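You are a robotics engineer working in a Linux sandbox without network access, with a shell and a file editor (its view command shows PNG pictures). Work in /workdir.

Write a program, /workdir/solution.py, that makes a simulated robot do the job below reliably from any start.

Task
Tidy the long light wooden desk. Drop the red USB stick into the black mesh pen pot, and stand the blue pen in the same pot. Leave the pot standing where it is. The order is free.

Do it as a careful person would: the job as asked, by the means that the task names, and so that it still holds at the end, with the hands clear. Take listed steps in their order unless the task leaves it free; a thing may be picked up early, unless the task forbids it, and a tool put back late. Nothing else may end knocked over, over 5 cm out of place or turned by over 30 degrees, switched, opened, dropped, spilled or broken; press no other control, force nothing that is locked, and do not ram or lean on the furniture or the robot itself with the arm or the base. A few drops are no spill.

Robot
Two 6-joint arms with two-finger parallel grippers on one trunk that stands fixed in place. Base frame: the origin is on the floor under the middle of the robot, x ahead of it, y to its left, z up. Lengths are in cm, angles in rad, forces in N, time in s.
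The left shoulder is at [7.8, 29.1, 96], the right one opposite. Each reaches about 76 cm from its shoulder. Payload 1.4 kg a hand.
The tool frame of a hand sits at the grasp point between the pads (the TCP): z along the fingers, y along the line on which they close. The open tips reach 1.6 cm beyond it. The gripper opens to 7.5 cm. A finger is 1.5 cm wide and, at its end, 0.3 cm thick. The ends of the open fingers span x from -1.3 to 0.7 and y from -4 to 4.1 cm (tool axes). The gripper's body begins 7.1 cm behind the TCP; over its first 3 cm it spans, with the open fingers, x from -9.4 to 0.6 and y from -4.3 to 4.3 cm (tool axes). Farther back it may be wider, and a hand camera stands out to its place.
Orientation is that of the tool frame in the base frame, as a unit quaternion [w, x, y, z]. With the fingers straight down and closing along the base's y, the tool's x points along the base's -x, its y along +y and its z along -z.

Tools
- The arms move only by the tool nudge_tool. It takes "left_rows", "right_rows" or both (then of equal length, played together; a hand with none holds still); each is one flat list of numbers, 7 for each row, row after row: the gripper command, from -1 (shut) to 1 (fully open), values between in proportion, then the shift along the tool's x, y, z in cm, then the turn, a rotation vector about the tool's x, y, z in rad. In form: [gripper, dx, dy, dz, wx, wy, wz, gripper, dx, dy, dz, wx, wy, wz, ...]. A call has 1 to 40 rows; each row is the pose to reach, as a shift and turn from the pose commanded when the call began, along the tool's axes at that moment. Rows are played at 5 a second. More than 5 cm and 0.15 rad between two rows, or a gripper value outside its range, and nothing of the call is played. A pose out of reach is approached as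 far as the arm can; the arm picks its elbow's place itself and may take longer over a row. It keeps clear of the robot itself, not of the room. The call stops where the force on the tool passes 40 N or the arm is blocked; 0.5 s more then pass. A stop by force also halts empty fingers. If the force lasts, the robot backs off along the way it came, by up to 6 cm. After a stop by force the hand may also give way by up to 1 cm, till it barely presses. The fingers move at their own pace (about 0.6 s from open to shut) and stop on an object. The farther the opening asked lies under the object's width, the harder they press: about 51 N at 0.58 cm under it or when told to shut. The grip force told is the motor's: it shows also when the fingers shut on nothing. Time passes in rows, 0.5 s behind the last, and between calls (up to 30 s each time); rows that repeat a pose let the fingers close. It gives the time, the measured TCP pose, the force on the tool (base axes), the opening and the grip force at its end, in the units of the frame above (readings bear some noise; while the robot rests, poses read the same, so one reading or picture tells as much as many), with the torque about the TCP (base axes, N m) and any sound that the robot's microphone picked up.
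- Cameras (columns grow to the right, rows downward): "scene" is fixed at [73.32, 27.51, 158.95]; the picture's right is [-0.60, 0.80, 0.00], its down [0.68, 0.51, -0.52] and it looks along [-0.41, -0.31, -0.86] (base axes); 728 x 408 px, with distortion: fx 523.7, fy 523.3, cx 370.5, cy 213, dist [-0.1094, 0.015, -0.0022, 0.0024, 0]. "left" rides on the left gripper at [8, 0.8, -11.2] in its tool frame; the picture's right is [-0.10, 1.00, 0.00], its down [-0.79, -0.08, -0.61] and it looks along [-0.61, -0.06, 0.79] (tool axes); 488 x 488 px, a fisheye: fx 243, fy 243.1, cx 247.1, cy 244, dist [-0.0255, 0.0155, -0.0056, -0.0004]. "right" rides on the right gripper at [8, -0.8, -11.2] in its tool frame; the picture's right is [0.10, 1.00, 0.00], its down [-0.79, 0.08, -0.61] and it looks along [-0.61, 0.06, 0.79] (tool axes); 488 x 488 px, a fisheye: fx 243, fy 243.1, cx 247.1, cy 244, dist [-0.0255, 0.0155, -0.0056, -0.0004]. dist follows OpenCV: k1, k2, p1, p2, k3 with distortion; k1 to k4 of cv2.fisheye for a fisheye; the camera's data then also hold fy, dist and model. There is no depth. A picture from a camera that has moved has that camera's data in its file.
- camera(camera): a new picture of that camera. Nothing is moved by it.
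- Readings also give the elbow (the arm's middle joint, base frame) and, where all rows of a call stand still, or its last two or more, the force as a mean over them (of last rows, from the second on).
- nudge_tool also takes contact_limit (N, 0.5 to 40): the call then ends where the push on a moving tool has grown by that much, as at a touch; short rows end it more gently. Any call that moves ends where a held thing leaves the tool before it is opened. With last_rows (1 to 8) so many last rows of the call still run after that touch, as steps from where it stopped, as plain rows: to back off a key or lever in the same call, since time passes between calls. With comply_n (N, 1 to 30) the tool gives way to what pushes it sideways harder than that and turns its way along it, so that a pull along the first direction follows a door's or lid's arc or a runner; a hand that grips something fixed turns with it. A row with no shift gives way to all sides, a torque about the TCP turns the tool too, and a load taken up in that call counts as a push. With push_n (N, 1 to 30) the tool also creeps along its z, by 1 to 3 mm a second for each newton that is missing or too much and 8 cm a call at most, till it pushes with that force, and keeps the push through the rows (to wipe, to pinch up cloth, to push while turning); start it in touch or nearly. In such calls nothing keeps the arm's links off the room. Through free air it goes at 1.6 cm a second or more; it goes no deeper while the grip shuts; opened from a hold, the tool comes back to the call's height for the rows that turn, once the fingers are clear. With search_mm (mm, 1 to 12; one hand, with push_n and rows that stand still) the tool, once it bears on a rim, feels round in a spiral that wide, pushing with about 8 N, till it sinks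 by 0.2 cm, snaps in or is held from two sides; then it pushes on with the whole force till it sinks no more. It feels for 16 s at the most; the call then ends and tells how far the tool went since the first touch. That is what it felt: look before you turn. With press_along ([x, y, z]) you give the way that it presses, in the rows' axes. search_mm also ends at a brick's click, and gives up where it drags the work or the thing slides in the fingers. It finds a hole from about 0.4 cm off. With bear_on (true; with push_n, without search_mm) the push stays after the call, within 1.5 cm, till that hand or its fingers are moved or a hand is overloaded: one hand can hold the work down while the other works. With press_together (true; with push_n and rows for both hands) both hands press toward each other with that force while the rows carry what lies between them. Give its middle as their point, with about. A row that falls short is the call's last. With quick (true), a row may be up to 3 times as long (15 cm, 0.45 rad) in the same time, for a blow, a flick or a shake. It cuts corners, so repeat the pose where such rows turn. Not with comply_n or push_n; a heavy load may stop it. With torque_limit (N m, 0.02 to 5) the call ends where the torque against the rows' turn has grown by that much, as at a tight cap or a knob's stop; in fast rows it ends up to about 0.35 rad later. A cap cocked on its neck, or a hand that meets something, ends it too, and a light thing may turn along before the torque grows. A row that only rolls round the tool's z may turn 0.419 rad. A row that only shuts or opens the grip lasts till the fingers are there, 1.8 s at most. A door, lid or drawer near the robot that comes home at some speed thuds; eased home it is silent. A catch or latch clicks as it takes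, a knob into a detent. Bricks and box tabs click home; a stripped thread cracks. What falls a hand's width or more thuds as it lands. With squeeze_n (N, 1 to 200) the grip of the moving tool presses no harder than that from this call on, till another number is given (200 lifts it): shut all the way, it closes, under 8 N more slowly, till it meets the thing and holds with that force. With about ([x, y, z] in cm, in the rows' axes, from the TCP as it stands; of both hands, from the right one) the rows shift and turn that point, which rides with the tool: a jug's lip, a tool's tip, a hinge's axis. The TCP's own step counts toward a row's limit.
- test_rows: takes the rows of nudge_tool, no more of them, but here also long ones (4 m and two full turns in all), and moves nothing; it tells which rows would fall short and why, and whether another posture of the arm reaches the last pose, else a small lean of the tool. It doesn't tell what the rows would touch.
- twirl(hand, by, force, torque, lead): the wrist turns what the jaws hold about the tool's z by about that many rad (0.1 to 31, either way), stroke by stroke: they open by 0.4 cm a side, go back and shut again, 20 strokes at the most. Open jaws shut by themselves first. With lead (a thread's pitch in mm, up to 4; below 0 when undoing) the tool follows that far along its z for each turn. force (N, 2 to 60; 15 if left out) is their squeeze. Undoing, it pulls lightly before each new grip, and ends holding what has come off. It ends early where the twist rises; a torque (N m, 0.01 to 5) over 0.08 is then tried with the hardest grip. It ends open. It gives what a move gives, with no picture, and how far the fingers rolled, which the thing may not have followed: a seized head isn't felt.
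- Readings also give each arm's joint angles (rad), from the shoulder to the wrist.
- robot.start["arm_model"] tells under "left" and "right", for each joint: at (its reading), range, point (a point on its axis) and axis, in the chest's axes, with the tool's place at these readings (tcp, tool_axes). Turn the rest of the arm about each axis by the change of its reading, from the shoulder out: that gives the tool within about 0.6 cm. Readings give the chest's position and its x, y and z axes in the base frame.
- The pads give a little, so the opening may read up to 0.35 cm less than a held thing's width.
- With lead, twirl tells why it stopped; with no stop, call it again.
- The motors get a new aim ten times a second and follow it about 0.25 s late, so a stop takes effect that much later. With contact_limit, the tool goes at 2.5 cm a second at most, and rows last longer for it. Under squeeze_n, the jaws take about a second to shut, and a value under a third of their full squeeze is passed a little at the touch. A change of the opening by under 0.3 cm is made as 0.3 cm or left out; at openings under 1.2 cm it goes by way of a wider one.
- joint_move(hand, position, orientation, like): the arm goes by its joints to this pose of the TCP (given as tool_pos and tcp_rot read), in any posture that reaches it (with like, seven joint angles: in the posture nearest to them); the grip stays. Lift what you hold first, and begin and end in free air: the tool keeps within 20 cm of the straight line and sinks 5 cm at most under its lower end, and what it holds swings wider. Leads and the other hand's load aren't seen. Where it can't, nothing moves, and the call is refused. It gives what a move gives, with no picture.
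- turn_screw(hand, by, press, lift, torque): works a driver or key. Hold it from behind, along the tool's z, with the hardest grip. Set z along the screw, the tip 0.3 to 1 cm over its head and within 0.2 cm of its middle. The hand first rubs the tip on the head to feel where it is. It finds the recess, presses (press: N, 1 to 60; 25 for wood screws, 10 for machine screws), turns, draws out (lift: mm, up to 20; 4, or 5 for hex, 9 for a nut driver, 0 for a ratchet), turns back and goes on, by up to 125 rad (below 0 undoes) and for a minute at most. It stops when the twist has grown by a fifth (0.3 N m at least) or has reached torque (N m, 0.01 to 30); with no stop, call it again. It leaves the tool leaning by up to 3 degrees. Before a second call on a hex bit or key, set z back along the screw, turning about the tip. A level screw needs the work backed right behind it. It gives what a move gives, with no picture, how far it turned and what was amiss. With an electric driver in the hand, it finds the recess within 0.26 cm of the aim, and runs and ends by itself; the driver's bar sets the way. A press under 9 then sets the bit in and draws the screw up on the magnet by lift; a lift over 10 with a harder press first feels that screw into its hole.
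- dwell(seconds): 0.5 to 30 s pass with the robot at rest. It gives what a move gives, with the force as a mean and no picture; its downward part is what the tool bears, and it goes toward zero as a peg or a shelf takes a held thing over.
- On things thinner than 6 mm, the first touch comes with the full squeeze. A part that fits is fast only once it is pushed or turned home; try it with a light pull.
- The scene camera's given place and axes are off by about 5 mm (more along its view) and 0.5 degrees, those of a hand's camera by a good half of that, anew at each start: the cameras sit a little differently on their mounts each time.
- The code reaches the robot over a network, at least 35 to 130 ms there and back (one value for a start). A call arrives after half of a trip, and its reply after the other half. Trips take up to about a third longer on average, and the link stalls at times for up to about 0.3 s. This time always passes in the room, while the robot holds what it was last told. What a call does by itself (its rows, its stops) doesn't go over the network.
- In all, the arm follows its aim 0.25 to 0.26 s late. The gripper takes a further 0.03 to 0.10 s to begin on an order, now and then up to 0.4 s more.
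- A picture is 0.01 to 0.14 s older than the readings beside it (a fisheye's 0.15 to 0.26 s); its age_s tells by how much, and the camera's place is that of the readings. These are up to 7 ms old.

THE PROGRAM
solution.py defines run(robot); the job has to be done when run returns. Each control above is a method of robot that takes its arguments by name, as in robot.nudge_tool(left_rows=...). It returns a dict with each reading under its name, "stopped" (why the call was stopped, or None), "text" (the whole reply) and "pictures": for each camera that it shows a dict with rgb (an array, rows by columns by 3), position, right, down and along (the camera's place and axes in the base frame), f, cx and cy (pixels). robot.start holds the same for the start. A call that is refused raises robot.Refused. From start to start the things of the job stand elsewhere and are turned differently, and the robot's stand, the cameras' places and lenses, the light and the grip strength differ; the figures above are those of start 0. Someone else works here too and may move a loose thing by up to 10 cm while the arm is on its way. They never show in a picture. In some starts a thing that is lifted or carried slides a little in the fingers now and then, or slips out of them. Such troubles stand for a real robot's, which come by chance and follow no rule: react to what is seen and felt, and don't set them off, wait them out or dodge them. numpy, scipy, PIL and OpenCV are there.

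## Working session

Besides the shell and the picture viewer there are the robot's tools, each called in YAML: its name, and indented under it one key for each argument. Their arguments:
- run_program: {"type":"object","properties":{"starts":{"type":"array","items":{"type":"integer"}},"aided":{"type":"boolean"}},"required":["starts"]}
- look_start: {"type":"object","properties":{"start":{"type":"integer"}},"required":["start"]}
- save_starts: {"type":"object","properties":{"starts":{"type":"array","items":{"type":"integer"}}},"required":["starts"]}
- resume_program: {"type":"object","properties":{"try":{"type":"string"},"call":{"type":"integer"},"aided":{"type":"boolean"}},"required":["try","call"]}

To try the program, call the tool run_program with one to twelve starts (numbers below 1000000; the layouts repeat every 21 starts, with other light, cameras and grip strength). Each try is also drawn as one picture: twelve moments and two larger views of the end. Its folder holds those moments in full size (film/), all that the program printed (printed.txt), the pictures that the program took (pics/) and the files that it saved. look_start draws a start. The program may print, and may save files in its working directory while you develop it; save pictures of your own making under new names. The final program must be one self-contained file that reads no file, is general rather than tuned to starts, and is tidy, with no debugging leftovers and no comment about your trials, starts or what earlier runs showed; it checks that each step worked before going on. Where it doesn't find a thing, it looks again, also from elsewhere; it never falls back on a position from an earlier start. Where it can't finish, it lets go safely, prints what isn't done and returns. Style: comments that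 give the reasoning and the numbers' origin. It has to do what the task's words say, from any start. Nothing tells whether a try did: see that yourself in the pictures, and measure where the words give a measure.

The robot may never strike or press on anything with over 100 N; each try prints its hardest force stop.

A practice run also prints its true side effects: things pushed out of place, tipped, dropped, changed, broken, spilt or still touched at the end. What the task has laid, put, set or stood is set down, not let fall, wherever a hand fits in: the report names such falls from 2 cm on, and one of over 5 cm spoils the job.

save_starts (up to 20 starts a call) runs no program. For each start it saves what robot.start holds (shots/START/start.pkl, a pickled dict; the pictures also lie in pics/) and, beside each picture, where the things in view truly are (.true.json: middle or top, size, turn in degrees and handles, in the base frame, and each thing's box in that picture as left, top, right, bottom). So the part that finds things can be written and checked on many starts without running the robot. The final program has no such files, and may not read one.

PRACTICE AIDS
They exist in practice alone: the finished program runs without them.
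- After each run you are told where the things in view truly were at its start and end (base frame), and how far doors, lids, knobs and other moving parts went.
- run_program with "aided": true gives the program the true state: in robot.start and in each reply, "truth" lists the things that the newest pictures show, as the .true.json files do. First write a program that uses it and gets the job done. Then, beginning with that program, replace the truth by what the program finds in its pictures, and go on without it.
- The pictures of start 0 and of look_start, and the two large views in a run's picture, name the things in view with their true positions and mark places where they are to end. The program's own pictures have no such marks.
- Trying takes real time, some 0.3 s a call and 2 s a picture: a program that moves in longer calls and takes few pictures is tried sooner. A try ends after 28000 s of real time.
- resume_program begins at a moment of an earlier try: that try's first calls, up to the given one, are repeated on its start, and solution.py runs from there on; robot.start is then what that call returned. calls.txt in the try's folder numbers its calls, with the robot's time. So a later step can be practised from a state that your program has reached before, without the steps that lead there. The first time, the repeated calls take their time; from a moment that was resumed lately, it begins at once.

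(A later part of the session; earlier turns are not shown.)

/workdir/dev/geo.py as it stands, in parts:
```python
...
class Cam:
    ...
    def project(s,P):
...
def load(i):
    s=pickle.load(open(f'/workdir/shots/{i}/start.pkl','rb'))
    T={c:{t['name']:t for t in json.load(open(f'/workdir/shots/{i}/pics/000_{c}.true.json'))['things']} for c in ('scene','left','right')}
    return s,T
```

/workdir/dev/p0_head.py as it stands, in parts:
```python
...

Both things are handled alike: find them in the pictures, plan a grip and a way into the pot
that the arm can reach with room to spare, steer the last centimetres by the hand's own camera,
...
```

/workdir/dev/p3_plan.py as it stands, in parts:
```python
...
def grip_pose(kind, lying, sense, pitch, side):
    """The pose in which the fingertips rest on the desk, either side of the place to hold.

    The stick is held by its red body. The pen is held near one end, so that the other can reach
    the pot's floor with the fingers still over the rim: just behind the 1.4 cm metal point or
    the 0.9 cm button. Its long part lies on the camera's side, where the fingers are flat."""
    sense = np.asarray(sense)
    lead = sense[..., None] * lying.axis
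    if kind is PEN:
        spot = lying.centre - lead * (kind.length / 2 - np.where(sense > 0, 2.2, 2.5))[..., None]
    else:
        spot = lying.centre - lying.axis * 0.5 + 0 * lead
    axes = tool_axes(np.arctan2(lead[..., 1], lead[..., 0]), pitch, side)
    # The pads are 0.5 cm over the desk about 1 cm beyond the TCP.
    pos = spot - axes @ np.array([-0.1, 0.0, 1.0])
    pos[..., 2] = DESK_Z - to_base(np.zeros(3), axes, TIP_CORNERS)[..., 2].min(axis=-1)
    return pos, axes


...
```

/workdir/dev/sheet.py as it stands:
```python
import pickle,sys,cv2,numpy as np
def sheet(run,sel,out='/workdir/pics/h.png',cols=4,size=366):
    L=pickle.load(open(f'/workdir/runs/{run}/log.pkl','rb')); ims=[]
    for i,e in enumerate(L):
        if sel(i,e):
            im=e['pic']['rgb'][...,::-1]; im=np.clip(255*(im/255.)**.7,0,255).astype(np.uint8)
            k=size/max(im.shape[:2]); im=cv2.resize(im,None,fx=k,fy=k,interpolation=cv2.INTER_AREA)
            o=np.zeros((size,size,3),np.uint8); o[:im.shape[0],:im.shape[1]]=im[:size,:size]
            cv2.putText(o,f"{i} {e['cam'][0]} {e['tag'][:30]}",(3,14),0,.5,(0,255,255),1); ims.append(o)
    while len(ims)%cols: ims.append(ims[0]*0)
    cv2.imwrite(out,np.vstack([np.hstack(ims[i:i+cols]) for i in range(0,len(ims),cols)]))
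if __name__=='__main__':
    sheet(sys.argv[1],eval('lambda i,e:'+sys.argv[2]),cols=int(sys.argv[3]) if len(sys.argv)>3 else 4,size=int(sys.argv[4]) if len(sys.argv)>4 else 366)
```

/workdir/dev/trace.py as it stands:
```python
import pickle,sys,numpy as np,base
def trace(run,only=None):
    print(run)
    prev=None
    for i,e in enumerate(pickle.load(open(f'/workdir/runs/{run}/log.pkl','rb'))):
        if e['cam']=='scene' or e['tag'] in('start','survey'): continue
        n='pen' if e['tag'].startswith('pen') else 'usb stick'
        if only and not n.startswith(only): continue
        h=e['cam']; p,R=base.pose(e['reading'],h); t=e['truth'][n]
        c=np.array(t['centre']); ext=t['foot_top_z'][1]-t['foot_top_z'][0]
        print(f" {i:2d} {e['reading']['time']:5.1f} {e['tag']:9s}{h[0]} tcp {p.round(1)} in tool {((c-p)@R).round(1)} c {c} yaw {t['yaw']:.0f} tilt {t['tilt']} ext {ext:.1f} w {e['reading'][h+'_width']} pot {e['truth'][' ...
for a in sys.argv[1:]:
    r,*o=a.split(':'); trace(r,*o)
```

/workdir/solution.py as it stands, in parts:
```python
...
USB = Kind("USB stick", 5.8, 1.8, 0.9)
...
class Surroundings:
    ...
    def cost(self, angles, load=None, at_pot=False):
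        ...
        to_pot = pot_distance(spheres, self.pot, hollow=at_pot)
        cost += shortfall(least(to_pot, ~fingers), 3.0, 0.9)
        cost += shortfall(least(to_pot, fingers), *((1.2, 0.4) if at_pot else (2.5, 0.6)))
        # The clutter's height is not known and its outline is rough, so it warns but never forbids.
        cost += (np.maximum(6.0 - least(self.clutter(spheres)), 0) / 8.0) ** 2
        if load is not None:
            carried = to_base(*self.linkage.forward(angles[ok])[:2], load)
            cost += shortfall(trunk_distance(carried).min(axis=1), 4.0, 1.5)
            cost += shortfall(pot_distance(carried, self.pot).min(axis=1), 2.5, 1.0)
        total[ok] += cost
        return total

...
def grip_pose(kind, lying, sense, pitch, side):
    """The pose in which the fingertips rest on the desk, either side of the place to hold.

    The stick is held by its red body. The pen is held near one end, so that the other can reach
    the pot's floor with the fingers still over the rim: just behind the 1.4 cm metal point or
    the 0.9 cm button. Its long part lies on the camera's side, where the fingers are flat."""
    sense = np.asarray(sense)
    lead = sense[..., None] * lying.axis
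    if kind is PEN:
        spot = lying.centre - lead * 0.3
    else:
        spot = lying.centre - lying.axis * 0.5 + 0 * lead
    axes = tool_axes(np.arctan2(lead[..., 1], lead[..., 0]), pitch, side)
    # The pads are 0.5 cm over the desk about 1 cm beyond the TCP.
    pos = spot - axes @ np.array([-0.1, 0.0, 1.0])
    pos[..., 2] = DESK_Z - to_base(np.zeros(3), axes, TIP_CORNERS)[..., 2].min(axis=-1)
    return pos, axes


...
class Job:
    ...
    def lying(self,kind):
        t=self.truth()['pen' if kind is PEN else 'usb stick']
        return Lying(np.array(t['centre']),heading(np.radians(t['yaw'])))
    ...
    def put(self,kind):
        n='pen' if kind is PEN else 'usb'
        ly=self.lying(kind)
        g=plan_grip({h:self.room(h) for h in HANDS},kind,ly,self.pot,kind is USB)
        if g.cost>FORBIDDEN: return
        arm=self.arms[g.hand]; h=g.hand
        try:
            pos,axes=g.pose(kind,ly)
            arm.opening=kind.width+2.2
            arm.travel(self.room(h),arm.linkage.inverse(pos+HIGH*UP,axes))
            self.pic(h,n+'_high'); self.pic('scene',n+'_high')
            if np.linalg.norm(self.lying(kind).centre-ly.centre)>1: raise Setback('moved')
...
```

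View /workdir/runs/008_start14/film.png

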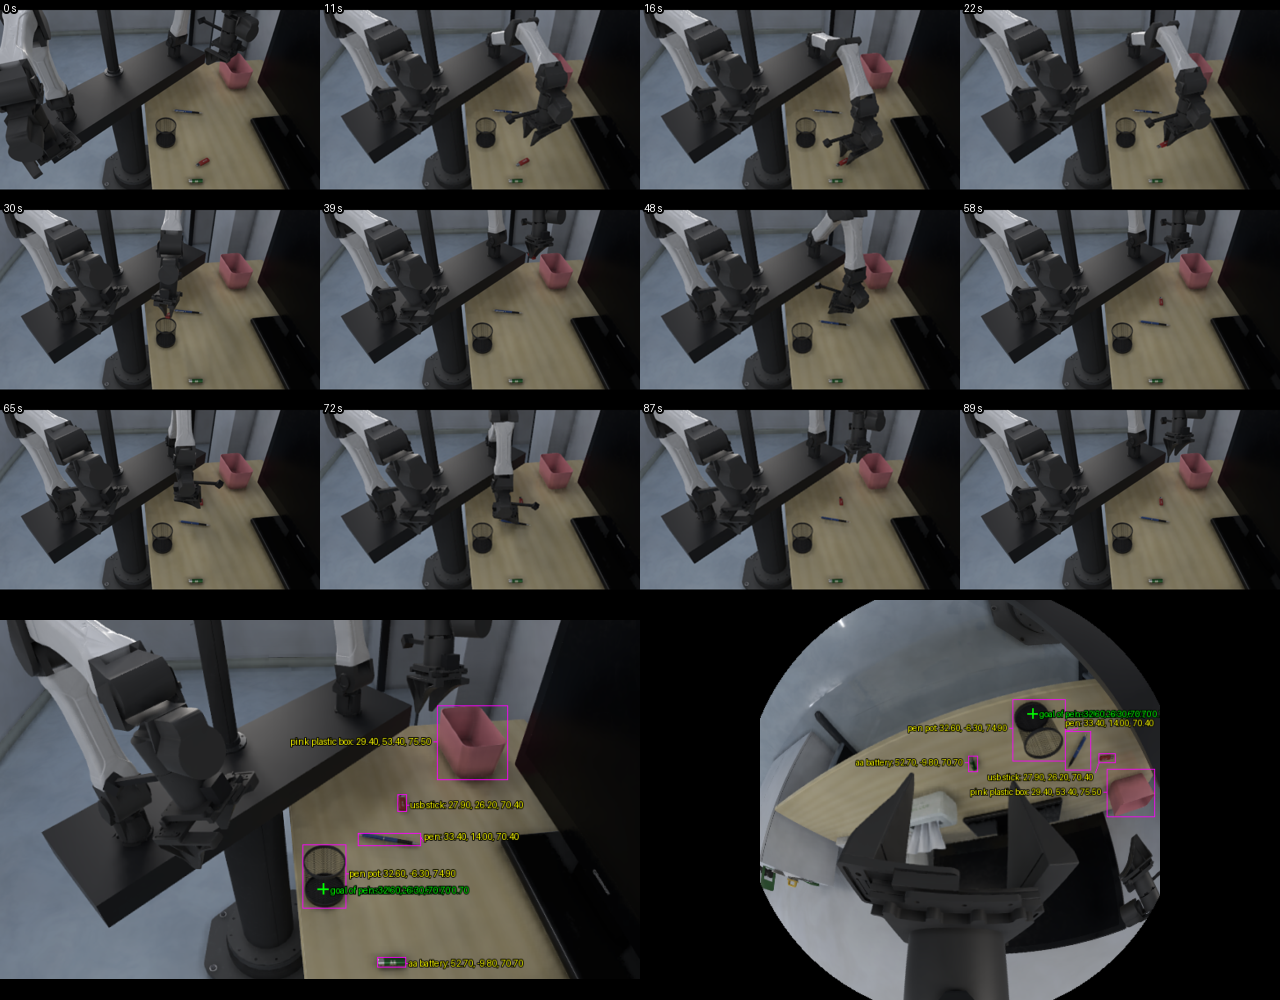

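```bash
cd /workdir; python3 - <<'E'
s=open('/workdir/solution.py').read()
s=s.replace("spot = lying.centre - lead * 0.3","spot = lying.centre - lead * (kind.length / 2 - np.where(sense > 0, 2.2, 2.5))[..., None]")
s=s.replace("self.pot,kind is USB)","self.pot)")
open('/workdir/solution.py','w').write(s)
E
```

```text
(no output)
```

run_program:
  starts: [5,2,7,8,14,16]
  aided: true

```text
start 5: the program ran to its end; ended at 69 s after 70 calls; force stops 0; side effects: none; picture: runs/009_start5/film.png
truly, at the start (base frame, cm): usb stick middle [47.5, -4.4, 70.4], turned 54.0 degrees; pen pot middle [37.5, -11.4, 74.9], turned 154.0 degrees; pen middle [20.5, 9.9, 70.5], turned 118.0 degrees; thick old television middle [67.7, 32.7, 99.0], turned -40.0 degrees
truly, at the end (base frame, cm): usb stick middle [37.3, -11.5, 70.8], turned 29.0 degrees; pen pot middle [37.5, -11.4, 74.9], turned 154.0 degrees; pen middle [21.3, 10.1, 70.5], turned 118.0 degrees; aa battery middle [59.0, -16.1, 70.7], turned 45.0 degrees
SETBACK lost
pen held 1.09
still 1.09

start 2: the program ran to its end; ended at 79 s after 70 calls; force stops 0; side effects: none; picture: runs/009_start2/film.png
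truly, at the start (base frame, cm): usb stick middle [55.9, -15.9, 70.4], turned 25.0 degrees; pen pot middle [42.1, -2.3, 74.9], turned 173.0 degrees; pen middle [33.3, 15.6, 70.5], turned -80.0 degrees; thick old television middle [67.7, 32.8, 99.0], turned -40.0 degrees
truly, at the end (base frame, cm): usb stick middle [42.5, -2.4, 70.8], turned 31.0 degrees; pen pot middle [42.1, -2.3, 74.9], turned 173.0 degrees; pen middle [33.4, 15.4, 70.5], turned -79.0 degrees; pink plastic box middle [22.3, 60.5, 75.5], turned 53.0 degrees; thick old television middle [67.7, 32.8, 99.0], turned -40.0 degrees
SETBACK lost
pen held 1.09
still 1.09

start 7: the program ran to its end; ended at 59 s after 53 calls; force stops 0; side effects: none; picture: runs/009_start7/film.png
truly, at the start (base frame, cm): usb stick middle [51.8, -15.4, 70.4], turned -7.0 degrees; pen pot middle [41.5, -0.2, 74.9], turned -51.0 degrees; pen middle [39.2, 12.7, 70.5], turned 78.0 degrees
truly, at the end (base frame, cm): usb stick middle [42.1, 0.1, 70.8], turned 118.0 degrees; pen pot middle [41.5, -0.2, 74.9], turned -51.0 degrees; pen middle [40.3, 12.5, 70.4], turned 78.0 degrees; aa battery middle [65.4, -15.5, 70.7], turned 45.0 degrees; pink plastic box middle [29.4, 60.5, 75.5], turned 53.0 degrees; thick old television middle [74.7, 32.7, 99.0], turned -40.0 degrees
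pen held 0.78
still 0.78

start 8: the program ran to its end; ended at 76 s after 69 calls; force stops 0; side effects: none; picture: runs/009_start8/film.png
truly, at the start (base frame, cm): usb stick middle [53.7, -16.6, 70.4], turned -24.0 degrees; pen pot middle [52.3, -4.4, 74.9], turned 50.0 degrees; pen middle [34.1, 20.5, 70.5], turned 81.0 degrees; thick old television middle [67.7, 32.7, 99.0], turned -40.0 degrees
truly, at the end (base frame, cm): usb stick middle [52.4, -5.5, 71.3], turned 52.0 degrees; pen pot middle [52.2, -4.7, 74.9], turned 49.0 degrees; pen middle [34.3, 19.9, 70.6], turned 82.0 degrees; aa battery middle [61.2, -18.3, 70.7], turned 45.0 degrees; white paper tissue middle [72.7, -5.7, 81.7], its own corners [[78.1, -8.3, 75.2], [68.0, -2.5, 75.4], [66.2, -1.0, 88.1], [78.8, -10.7, 88.1]], 11% lying open
   [robot] 49.6 stopped in row 7 (left hand): the held thing left the tool; the commanded pose is now the measured one
SETBACK the left arm did not get through its move
pen held 0.89
still 0.89

start 14: the program ran to its end; ended at 73 s after 58 calls; force stops 0; side effects: none; picture: runs/009_start14/film.png
truly, at the start (base frame, cm): usb stick middle [49.7, -1.6, 70.4], turned -107.0 degrees; pen pot middle [31.7, -3.3, 74.9], turned 34.0 degrees; pen middle [28.0, 15.8, 70.5], turned 36.0 degrees; pink plastic box middle [29.4, 53.4, 75.5], turned 53.0 degrees; thick old television middle [74.7, 25.7, 99.0], turned -40.0 degrees
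truly, at the end (base frame, cm): usb stick middle [26.0, 27.9, 70.4], turned 129.0 degrees; pen pot middle [33.9, -7.8, 74.9], turned 32.0 degrees; pen middle [28.1, 11.0, 70.4], turned 36.0 degrees; aa battery middle [52.7, -9.8, 70.7], turned 45.0 degrees; pink plastic box middle [29.4, 53.4, 75.5], turned 53.0 degrees
SETBACK the left arm did not get through its move
   [robot] 44.3 heard: thud
SETBACK the left arm did not get through its move
pen held 0.82
still 0.82

start 16: the program crashed; ended at 58 s after 49 calls; force stops 0; side effects: none; picture: runs/009_start16/film.png
truly, at the start (base frame, cm): usb stick middle [51.8, -2.6, 70.4], turned 14.0 degrees; pen pot middle [35.0, 5.7, 74.9], turned -130.0 degrees; pen middle [26.9, 20.9, 70.5], turned -64.0 degrees; thick old television middle [71.2, 36.3, 99.0], turned -40.0 degrees; pink plastic box middle [25.8, 64.0, 75.5], turned 53.0 degrees
truly, at the end (base frame, cm): usb stick middle [35.0, 5.5, 70.8], turned 48.0 degrees; pen pot middle [35.0, 5.7, 74.9], turned -130.0 degrees; pen middle [24.1, 22.6, 70.4], turned -67.0 degrees; pink plastic box middle [25.8, 64.0, 75.5], turned 53.0 degrees; aa battery middle [55.4, -5.4, 70.7], turned 45.0 degrees
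SETBACK lost
   [robot] 58.4 stopped in row 1 (left hand): the held thing left the tool; the commanded pose is now the measured one
Traceback (most recent call last):
  File "solution.py", line 624, in run
    try: _run(rec)
         ~~~~^^^^^
  File "solution.py", line 595, in run
    if job.put(k): break
       ~~~~~~~^^^
  File "solution.py", line 586, in put
    arm.travel(self.room(h),lookout(h))
    ~~~~~~~~~~^^^^^^^^^^^^^^^^^^^^^^^^^
  File "solution.py", line 493, in travel
    self.glide(lambda t: self.linkage.forward(along(way, t))[:2], pace=3.5)
    ~~~~~~~~~~^^^^^^^^^^^^^^^^^^^^^^^^^^^^^^^^^^^^^^^^^^^^^^^^^^^^^^^^^^^^^
  File "solution.py", line 446, in glide
    self.play(*pose_at(np.interp(eased * spent[-1], spent, fine)))
    ~~~~~~~~~^^^^^^^^^^^^^^^^^^^^^^^^^^^^^^^^^^^^^^^^^^^^^^^^^^^^^
  File "solution.py", line 434, in play
    raise Setback(f"the {self.hand} arm did not get through its move")
<run_path>.Setback: the left arm did not get through its move
```

```bash
cd /workdir/dev; python3 trace.py 009_start16 009_start8:pen 009_start14:pen | cut -c1-170; python3 trace.py 009_start5 009_start2 | grep -E "high|low|grip|lift|009" | cut -c1-170; python3 sheet.py 009_start16 "e['tag'].startswith('pen')" 4 440; cat ../runs/009_start16/calls.txt | tail -22
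```

```text
009_start16
  6   8.8 usb_high r tcp [50.9 -2.9 84.2] in tool [ 2.8  0.1 13.5] c [51.8 -2.6 70.4] yaw 14 tilt 0 ext 0.9 w 4.0 pot [35.0, 5.7]
  8  11.9 usb_low  r tcp [50.7 -2.9 73.7] in tool [-0.2  0.1  3.4] c [51.8 -2.6 70.4] yaw 14 tilt 0 ext 0.9 w 4.0 pot [35.0, 5.7]
  9  17.4 usb_grip r tcp [51.1 -2.9 71.8] in tool [-0.4 -0.4  1.4] c [52.  -3.1 70.5] yaw 17 tilt 0 ext 0.9 w 1.7 pot [35.0, 5.7]
 10  19.9 usb_lift r tcp [50.7 -3.2 82.6] in tool [-0.3 -0.4  1.6] c [51.5 -3.4 81.1] yaw 17 tilt 2 ext 1.1 w 1.7 pot [35.0, 5.7]
 11  26.7 usb_look r tcp [36.6  7.1 88.7] in tool [-0.4 -0.3  1.6] c [37.3  7.4 87.2] yaw 48 tilt 5 ext 1.5 w 1.7 pot [35.0, 5.7]
 13  29.0 usb_over r tcp [34.3  5.  85. ] in tool [-0.3 -0.2  1.7] c [34.8  5.2 83.4] yaw 48 tilt 7 ext 1.7 w 1.7 pot [35.0, 5.7]
 14  31.0 usb_part r tcp [34.4  5.1 83.2] in tool [-0.2 -0.3  1.6] c [34.9  5.3 81.7] yaw 48 tilt 6 ext 1.5 w 1.7 pot [35.0, 5.7]
 15  32.8 usb_last r tcp [34.6  5.3 80.4] in tool [-0.3 -0.2  1.5] c [35.1  5.6 78.9] yaw 48 tilt 5 ext 1.4 w 1.7 pot [35.0, 5.7]
 16  36.5 usb_afterr tcp [33.6  4.2 88.7] in tool [ 0.9 -0.1 18. ] c [35.   5.5 70.8] yaw 48 tilt 0 ext 0.9 w 3.0 pot [35.0, 5.7]
 17  40.1 usb_rest r tcp [ 29.5 -26.8  99.1] in tool [-5.  25.4 34.7] c [35.   5.5 70.8] yaw 48 tilt 0 ext 0.9 w 3.0 pot [35.0, 5.7]
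 19  48.3 pen_high l tcp [25.  25.2 84. ] in tool [ 3.4 -2.6 13.6] c [26.9 20.9 70.5] yaw -64 tilt 0 ext 1.0 w 3.2 pot [35.0, 5.7]
 21  50.6 pen_low  l tcp [25.  25.3 74.3] in tool [ 4.4 -0.5  4.3] c [26.9 20.9 70.5] yaw -64 tilt 0 ext 1.0 w 3.2 pot [35.0, 5.7]
 22  54.6 pen_grip l tcp [25.2 25.4 71.9] in tool [ 4.8 -0.6  1.7] c [27.6 21.1 70.6] yaw -62 tilt 17 ext 1.4 w 1.05 pot [35.0, 5.7]
 23  57.1 pen_lift l tcp [24.7 25.3 83.5] in tool [ 0.7 -1.3 12.2] c [24.3 23.1 71.5] yaw -68 tilt 3 ext 1.1 w 0.17 pot [35.0, 5.7]
009_start8
 19  39.7 pen_high l tcp [33.2 15.8 83.8] in tool [ 2.4  0.3 13.9] c [34.1 20.5 70.5] yaw 81 tilt 0 ext 1.0 w 3.19 pot [52.2, -4.7]
 21  42.6 pen_low  l tcp [33.3 15.6 74.1] in tool [4.3 0.1 4.4] c [34.1 20.5 70.5] yaw 81 tilt 0 ext 1.0 w 3.19 pot [52.2, -4.7]
 22  47.2 pen_grip l tcp [32.9 15.8 71.4] in tool [4.7 0.6 1.7] c [34.2 20.5 70.5] yaw 80 tilt 1 ext 1.0 w 1.1 pot [52.2, -4.7]
 23  54.0 pen_rest l tcp [29.6 26.8 99.2] in tool [ 5.1 -2.4 29. ] c [33.6 20.3 70.6] yaw 83 tilt 54 ext 1.6 w 0.0 pot [52.2, -4.7]
 25  58.7 pen_high l tcp [32.9 15.5 83.9] in tool [ 2.5  0.1 14. ] c [33.6 20.3 70.6] yaw 83 tilt 54 ext 1.6 w 3.19 pot [52.2, -4.7]
 27  61.6 pen_low  l tcp [32.8 15.4 74.1] in tool [4.3 0.2 4.3] c [33.6 20.3 70.6] yaw 83 tilt 54 ext 1.6 w 3.19 pot [52.2, -4.7]
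 28  66.3 pen_grip l tcp [32.6 15.6 71.4] in tool [4.6 0.7 1.6] c [33.8 20.3 70.6] yaw 82 tilt 54 ext 1.6 w 0.89 pot [52.2, -4.7]
 29  68.8 pen_lift l tcp [32.7 15.5 83.2] in tool [4.5 0.7 1.7] c [33.9 20.2 82.3] yaw 82 tilt 54 ext 1.6 w 0.89 pot [52.2, -4.7]
009_start14
 17  44.3 pen_high l tcp [30.2 20.6 82.3] in tool [ 2.5 -3.8 12.1] c [28.  15.8 70.5] yaw 36 tilt 0 ext 1.0 w 3.19 pot [33.9, -7.8]
 19  50.2 pen_rest l tcp [29.9 26.6 98.9] in tool [  7.  -13.   29.1] c [28.1 10.8 70.4] yaw 36 tilt 36 ext 1.5 w 3.19 pot [33.9, -7.8]
 21  54.5 pen_high l tcp [31.9 13.5 83.7] in tool [ 2.2  0.  13.9] c [28.1 10.8 70.4] yaw 36 tilt 36 ext 1.5 w 3.19 pot [33.9, -7.8]
 23  57.5 pen_low  l tcp [31.8 13.6 74.1] in tool [ 3.9 -0.1  4.4] c [28.1 10.8 70.4] yaw 36 tilt 36 ext 1.5 w 3.19 pot [33.9, -7.8]
 24  62.3 pen_grip l tcp [32.2 13.2 71.7] in tool [4.4 0.6 2. ] c [28.1 10.9 70.4] yaw 34 tilt 36 ext 1.5 w 0.82 pot [33.9, -7.8]
 25  64.8 pen_lift l tcp [31.8 13.5 83. ] in tool [4.4 0.6 2.2] c [27.6 11.2 81.6] yaw 34 tilt 38 ext 1.8 w 0.82 pot [33.9, -7.8]
009_start5
  6   8.2 usb_high r tcp [46.8 -4.8 84.1] in tool [-0.6  1.  13.7] c [47.5 -4.4 70.4] yaw 54 tilt 0 ext 0.9 w 4.02 pot [37.5, -11.4]
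  8  12.6 usb_low  r tcp [46.8 -5.1 73.6] in tool [ 4.4 -3.5  3.6] c [ 47.3 -11.   70.4] yaw 55 tilt 0 ext 0.9 w 4.02 pot [37.5, -11.4]
  9  18.5 usb_grip r tcp [47.6 -4.6 71.8] in tool [ 5.4 -3.4  1.5] c [ 47.3 -11.   70.4] yaw 55 tilt 0 ext 0.9 w 0.0 pot [37.5, -11.4]
 10  20.9 usb_lift r tcp [47.2 -4.8 83.7] in tool [ 5.1 -2.5 13.5] c [ 47.3 -11.   70.4] yaw 55 tilt 0 ext 0.9 w 0.0 pot [37.5, -11.4]
 13  27.8 usb_high r tcp [ 47.2 -11.1  84. ] in tool [-1.2 -0.  13.6] c [ 47.3 -11.   70.4] yaw 55 tilt 0 ext 0.9 w 4.02 pot [37.5, -11.4]
 15  29.9 usb_low  r tcp [ 47.1 -11.4  74.7] in tool [-0.7  0.1  4.2] c [ 47.3 -11.   70.4] yaw 55 tilt 0 ext 0.9 w 4.02 pot [37.5, -11.4]
 16  33.8 usb_grip r tcp [ 47.  -11.4  71.7] in tool [-0.5  0.   1.2] c [ 47.2 -11.   70.5] yaw 54 tilt 0 ext 0.9 w 1.72 pot [37.5, -11.4]
 17  36.2 usb_lift r tcp [ 46.7 -11.5  82.8] in tool [-0.6 -0.   1.4] c [ 47.  -11.1  81.4] yaw 53 tilt 1 ext 1.0 w 1.72 pot [37.5, -11.4]
 26  52.3 pen_high l tcp [22.8  5.6 84.1] in tool [ 2.5  1.5 14.1] c [20.5  9.9 70.5] yaw 118 tilt 0 ext 1.0 w 3.24 pot [37.5, -11.4]
 28  55.1 pen_low  l tcp [22.8  5.6 74. ] in tool [4.2 0.4 4.3] c [20.5  9.9 70.5] yaw 118 tilt 0 ext 1.0 w 3.24 pot [37.5, -11.4]
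 29  59.5 pen_grip l tcp [23.1  5.8 71.8] in tool [4.5 0.7 2.1] c [21.3 10.3 70.5] yaw 117 tilt 11 ext 1.2 w 1.09 pot [37.5, -11.4]
 30  62.0 pen_lift l tcp [23.   5.9 83.2] in tool [4.5 0.7 2.1] c [21.2 10.4 81.9] yaw 117 tilt 11 ext 1.6 w 1.09 pot [37.5, -11.4]
009_start2
  6   8.4 usb_high r tcp [ 55.  -16.4  84. ] in tool [ 2.6  0.  13.4] c [ 55.9 -15.9  70.4] yaw 25 tilt 0 ext 0.9 w 4.01 pot [42.1, -2.3]
  8  11.6 usb_low  r tcp [ 55.  -16.2  73.9] in tool [5.4 0.4 2.1] c [ 50.6 -17.8  70.4] yaw 25 tilt 0 ext 0.9 w 4.01 pot [42.1, -2.3]
  9  16.7 usb_grip r tcp [ 55.2 -16.3  71.7] in tool [ 4.9  0.5 -0.1] c [ 50.6 -17.8  70.4] yaw 25 tilt 0 ext 0.9 w 0.0 pot [42.1, -2.3]
 10  19.3 usb_lift r tcp [ 54.8 -16.4  82.6] in tool [ 7.1  0.4 10.8] c [ 50.6 -17.8  70.4] yaw 25 tilt 0 ext 0.9 w 0.0 pot [42.1, -2.3]
 13  26.1 usb_high r tcp [ 49.8 -18.2  84.3] in tool [ 0.4 -0.1 13.9] c [ 50.6 -17.8  70.4] yaw 25 tilt 0 ext 0.9 w 4.01 pot [42.1, -2.3]
 15  30.2 usb_low  r tcp [ 49.7 -18.1  73.9] in tool [-0.6 -0.1  3.6] c [ 50.6 -17.8  70.4] yaw 25 tilt 0 ext 0.9 w 4.01 pot [42.1, -2.3]
 16  36.8 usb_grip r tcp [ 50.3 -18.1  71.6] in tool [-0.4 -0.3  1.1] c [ 50.9 -18.2  70.5] yaw 25 tilt 0 ext 0.9 w 1.73 pot [42.1, -2.3]
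 17  39.4 usb_lift r tcp [ 49.5 -18.4  82.8] in tool [-0.4 -0.3  1.3] c [ 50.1 -18.4  81.5] yaw 25 tilt 2 ext 1.1 w 1.7 pot [42.1, -2.3]
 26  60.8 pen_high l tcp [32.6 20.5 84.1] in tool [ 2.4  0.3 14.2] c [33.3 15.6 70.5] yaw -80 tilt 0 ext 1.0 w 3.16 pot [42.1, -2.3]
 28  63.1 pen_low  l tcp [32.5 20.6 74. ] in tool [4.3 0.1 4.4] c [33.3 15.6 70.5] yaw -80 tilt 0 ext 1.0 w 3.16 pot [42.1, -2.3]
 29  68.1 pen_grip l tcp [33.2 20.6 71.7] in tool [ 4.8 -0.1  2.1] c [34.2 15.6 70.6] yaw -79 tilt 6 ext 1.1 w 1.09 pot [42.1, -2.3]
 30  70.6 pen_lift l tcp [32.1 20.5 83.4] in tool [ 4.7 -0.   2.3] c [33.  15.5 82. ] yaw -79 tilt 8 ext 1.4 w 1.09 pot [42.1, -2.3]
28 31.1 s camera
29 32.8 s nudge_tool
30 32.9 s camera
31 34.5 s nudge_tool
32 36.5 s nudge_tool
33 36.6 s camera
34 40.1 s nudge_tool
35 40.2 s camera
36 40.3 s camera
37 45.9 s nudge_tool
38 48.3 s nudge_tool
39 48.4 s camera
40 48.5 s camera
41 50.6 s nudge_tool
42 50.7 s camera
43 52.1 s nudge_tool
44 53.0 s nudge_tool
45 54.6 s nudge_tool
46 54.7 s camera
47 57.1 s nudge_tool
48 57.2 s camera
49 58.4 s nudge_tool
```

View /workdir/pics/h.png

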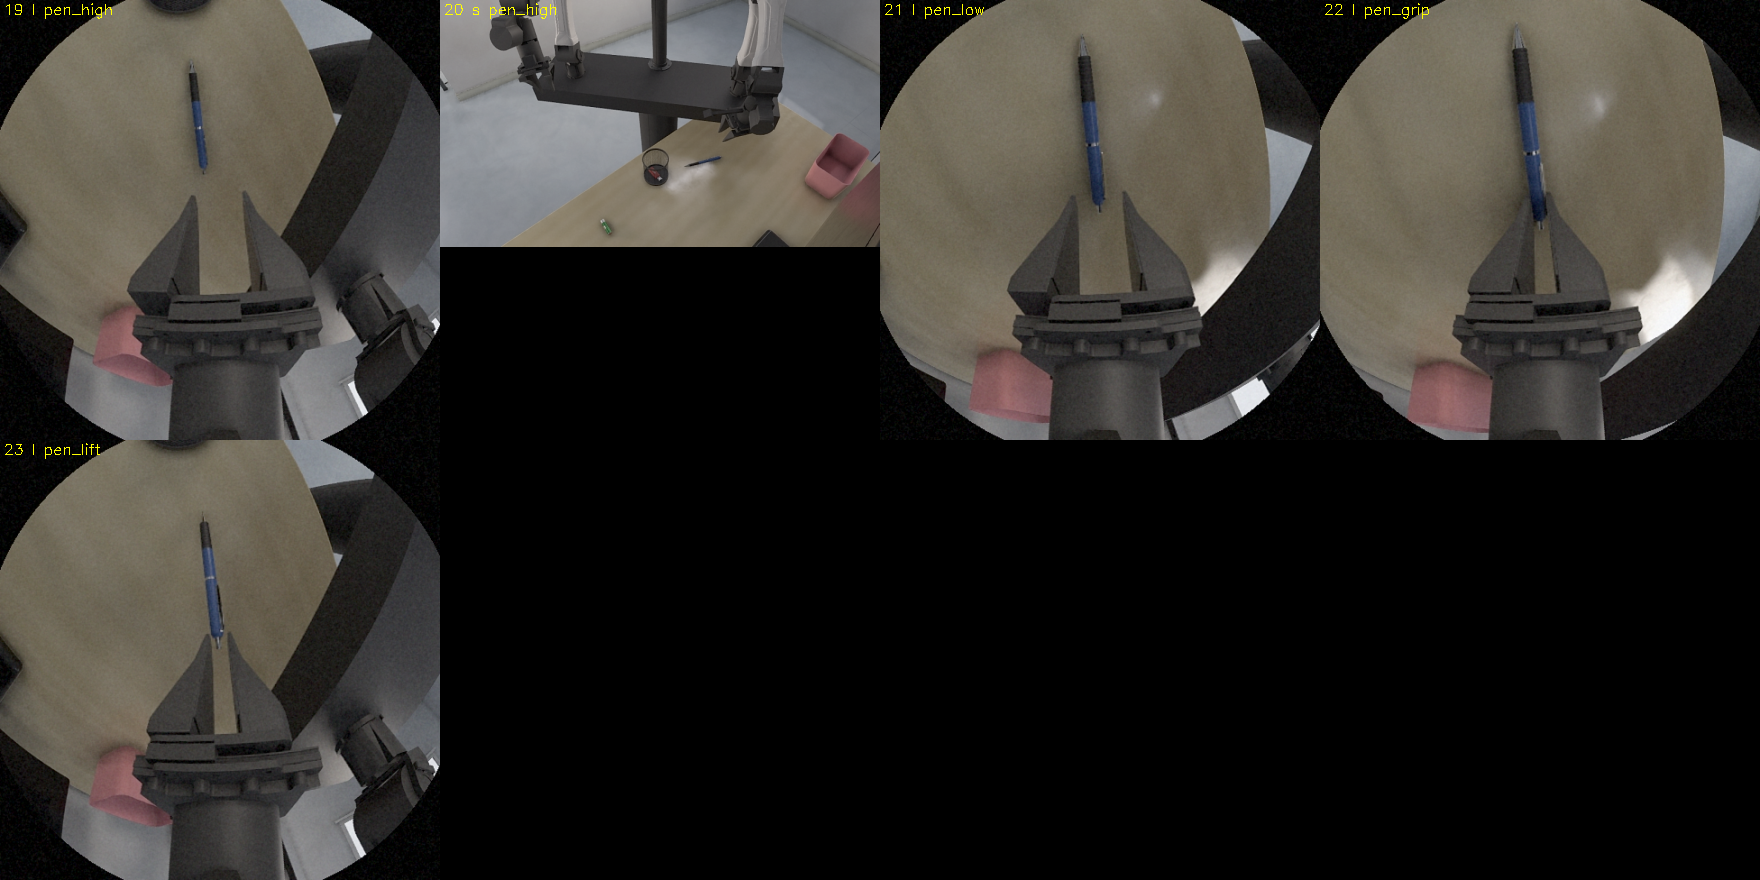

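```bash
cd /workdir/dev; cat > data.py <<'E'
import pickle,glob,json,numpy as np
def logs(pat='00[5-9]_*'):
    for d in sorted(glob.glob('/workdir/runs/'+pat)):
        try: L=pickle.load(open(d+'/log.pkl','rb'))
        except Exception: continue
        for i,e in enumerate(L):
            e['id']=d.split('/')[-1].replace('start','s')+f':{i}'; yield e
def shots():
    import geo
    for i in range(40):
        s,T=geo.load(i); t={}
        for c in T: t.update(T[c])
        for c,p in s['pictures'].items(): yield dict(id=f'shot{i}{c[0]}',tag='start',cam=c,pic=p,truth=t,seen=T[c],reading=s)
def tile(ims,cols,out='/workdir/pics/h.png'):
    import cv2
    h=max(i.shape[0] for i in ims); w=max(i.shape[1] for i in ims)
    ims=[np.pad(i,((0,h-i.shape[0]),(0,w-i.shape[1]),(0,0))) for i in ims]
    while len(ims)%cols: ims.append(ims[0]*0)
    cv2.imwrite(out,np.vstack([np.hstack(ims[i:i+cols]) for i in range(0,len(ims),cols)]))
def bright(rgb,g=.7): return np.ascontiguousarray(np.clip(255*(rgb[...,::-1]/255.)**g,0,255).astype(np.uint8))
E
python3 - <<'E'
import data,geo,cv2,numpy as np
ims=[]
for e in data.logs('006_*'):
    if e['tag']=='pen_part' and e['cam']!='scene':
        im=data.bright(e['pic']['rgb'])[:230,110:390]; im=cv2.resize(im,None,fx=1.6,fy=1.6,interpolation=cv2.INTER_CUBIC); cv2.putText(im,e['id'],(3,14),0,.5,(0,255,255),1); ims.append(im)
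data.tile(ims,4)
# colours
rows=[]
for e in data.shots():
    if e['cam']!='scene': continue
    c=geo.Cam(e['pic']); t=e['seen']; im=e['pic']['rgb'].astype(float)
    def around(P,r): 
        u,v=c.project(P).round().astype(int); return im[max(v-r,0):v+r+1,max(u-r,0):u+r+1].reshape(-1,3)
    w=np.median(around(t['usb stick']['centre'],25),0)
    a=around(t['usb stick']['centre'],12); a=a[np.argsort(-np.log((a[:,0]+5)/(a[:,1]+5)))[:60]].mean(0)
    b=around(t['pen']['centre'],25); b=b[np.argsort(-np.log((b[:,2]+5)/(b[:,0]+5)))[:60]].mean(0)
    print(e['id'],w,a.round(),b.round(),'wood',np.log(w[[0,2]]/w[1]).round(2),'red',np.log(a[[0,2]]/a[1]).round(2),'blue',np.log(b[[0,2]]/b[1]).round(2))
E
```

```text
shot0s [98. 98. 84.] [75. 33. 36.] [21. 32. 58.] wood [ 0.   -0.15] red [0.82 0.07] blue [-0.42  0.61]
shot1s [105.  98.  79.] [75. 27. 27.] [28. 37. 60.] wood [ 0.07 -0.22] red [ 1.02 -0.02] blue [-0.29  0.48]
shot2s [107. 101.  79.] [77. 29. 26.] [31. 38. 52.] wood [ 0.06 -0.25] red [ 0.97 -0.1 ] blue [-0.21  0.32]
shot3s [104.  98.  83.] [66. 29. 29.] [22. 28. 43.] wood [ 0.06 -0.17] red [ 0.81 -0.02] blue [-0.27  0.43]
shot4s [86. 83. 69.] [55. 19. 18.] [32. 40. 61.] wood [ 0.04 -0.18] red [ 1.07 -0.03] blue [-0.22  0.43]
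shot5s [113. 103.  82.] [79. 30. 27.] [20. 27. 44.] wood [ 0.09 -0.23] red [ 0.97 -0.12] blue [-0.32  0.49]
shot6s [88. 88. 70.] [56. 20. 18.] [21. 30. 49.] wood [ 0.   -0.23] red [ 1.03 -0.08] blue [-0.35  0.51]
shot7s [92. 95. 84.] [41. 16. 14.] [24. 36. 61.] wood [-0.03 -0.12] red [ 0.96 -0.13] blue [-0.41  0.53]
shot8s [110.  97.  73.] [84. 29. 27.] [21. 25. 40.] wood [ 0.13 -0.28] red [ 1.05 -0.09] blue [-0.2   0.45]
shot9s [107. 100.  78.] [82. 27. 26.] [31. 38. 56.] wood [ 0.07 -0.25] red [ 1.1  -0.04] blue [-0.2   0.38]
shot10s [113. 106.  91.] [75. 27. 26.] [23. 31. 51.] wood [ 0.06 -0.15] red [ 1.03 -0.02] blue [-0.29  0.51]
shot11s [102.  92.  76.] [72. 26. 26.] [31. 36. 56.] wood [ 0.1  -0.19] red [1.02 0.  ] blue [-0.16  0.44]
shot12s [108.  96.  72.] [84. 33. 30.] [35. 42. 64.] wood [ 0.12 -0.29] red [ 0.94 -0.08] blue [-0.18  0.43]
shot13s [136. 126. 111.] [78. 30. 29.] [40. 48. 73.] wood [ 0.08 -0.13] red [ 0.96 -0.02] blue [-0.17  0.43]
shot14s [117. 112.  91.] [85. 31. 31.] [38. 48. 74.] wood [ 0.04 -0.21] red [1.02 0.02] blue [-0.24  0.42]
shot15s [97. 90. 74.] [75. 30. 31.] [19. 28. 50.] wood [ 0.07 -0.2 ] red [0.93 0.04] blue [-0.36  0.58]
shot16s [93. 83. 66.] [74. 27. 26.] [14. 21. 37.] wood [ 0.11 -0.23] red [ 1.02 -0.03] blue [-0.38  0.6 ]
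shot17s [103.  94.  75.] [78. 30. 29.] [34. 42. 65.] wood [ 0.09 -0.23] red [ 0.94 -0.05] blue [-0.21  0.43]
shot18s [115. 105.  81.] [92. 32. 31.] [29. 38. 60.] wood [ 0.09 -0.26] red [ 1.04 -0.03] blue [-0.26  0.44]
shot19s [94. 90. 77.] [67. 25. 26.] [25. 35. 60.] wood [ 0.04 -0.16] red [0.98 0.02] blue [-0.35  0.53]
shot20s [97. 92. 73.] [66. 23. 22.] [29. 39. 66.] wood [ 0.05 -0.23] red [ 1.06 -0.04] blue [-0.31  0.51]
shot21s [123. 116. 104.] [76. 32. 31.] [27. 35. 59.] wood [ 0.06 -0.11] red [ 0.87 -0.02] blue [-0.27  0.51]
shot22s [92. 88. 73.] [70. 29. 30.] [20. 29. 50.] wood [ 0.04 -0.19] red [0.88 0.03] blue [-0.36  0.56]
shot23s [98. 87. 67.] [76. 24. 23.] [29. 35. 55.] wood [ 0.12 -0.26] red [ 1.14 -0.05] blue [-0.21  0.45]
shot24s [104. 102.  84.] [56. 22. 20.] [20. 30. 54.] wood [ 0.02 -0.19] red [ 0.93 -0.09] blue [-0.42  0.57]
shot25s [98. 90. 74.] [68. 28. 27.] [45. 49. 64.] wood [ 0.09 -0.2 ] red [ 0.9  -0.02] blue [-0.07  0.27]
shot26s [101.  93.  74.] [78. 32. 32.] [17. 25. 43.] wood [ 0.08 -0.23] red [ 0.89 -0.01] blue [-0.36  0.54]
shot27s [97. 92. 73.] [61. 21. 20.] [22. 30. 50.] wood [ 0.05 -0.23] red [ 1.05 -0.08] blue [-0.29  0.51]
shot28s [93. 92. 77.] [65. 31. 31.] [28. 36. 52.] wood [ 0.01 -0.18] red [ 0.74 -0.  ] blue [-0.23  0.37]
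shot29s [88. 82. 65.] [69. 24. 24.] [16. 23. 40.] wood [ 0.07 -0.23] red [ 1.04 -0.01] blue [-0.36  0.55]
shot30s [97. 90. 67.] [73. 27. 24.] [30. 39. 59.] wood [ 0.07 -0.3 ] red [ 1.  -0.1] blue [-0.27  0.42]
shot31s [93. 87. 68.] [69. 26. 25.] [26. 35. 57.] wood [ 0.07 -0.25] red [ 0.98 -0.03] blue [-0.31  0.48]
shot32s [82. 81. 67.] [53. 20. 20.] [22. 30. 47.] wood [ 0.01 -0.19] red [0.96 0.  ] blue [-0.3   0.45]
shot33s [96. 90. 71.] [75. 30. 28.] [24. 35. 59.] wood [ 0.06 -0.24] red [ 0.92 -0.05] blue [-0.37  0.53]
shot34s [79. 74. 59.] [57. 18. 17.] [16. 24. 41.] wood [ 0.07 -0.23] red [ 1.17 -0.05] blue [-0.4   0.53]
shot35s [98. 91. 74.] [75. 30. 30.] [28. 36. 59.] wood [ 0.07 -0.21] red [0.94 0.02] blue [-0.27  0.49]
shot36s [97. 91. 75.] [65. 27. 27.] [19. 27. 48.] wood [ 0.06 -0.19] red [ 0.89 -0.01] blue [-0.35  0.56]
shot37s [100.  91.  69.] [84. 30. 28.] [32. 37. 53.] wood [ 0.09 -0.28] red [ 1.02 -0.08] blue [-0.16  0.36]
shot38s [85. 82. 71.] [73. 30. 31.] [30. 41. 69.] wood [ 0.04 -0.14] red [0.91 0.06] blue [-0.33  0.52]
shot39s [111. 100.  79.] [79. 29. 28.] [33. 38. 53.] wood [ 0.1  -0.24] red [ 1.   -0.05] blue [-0.12  0.33]
```

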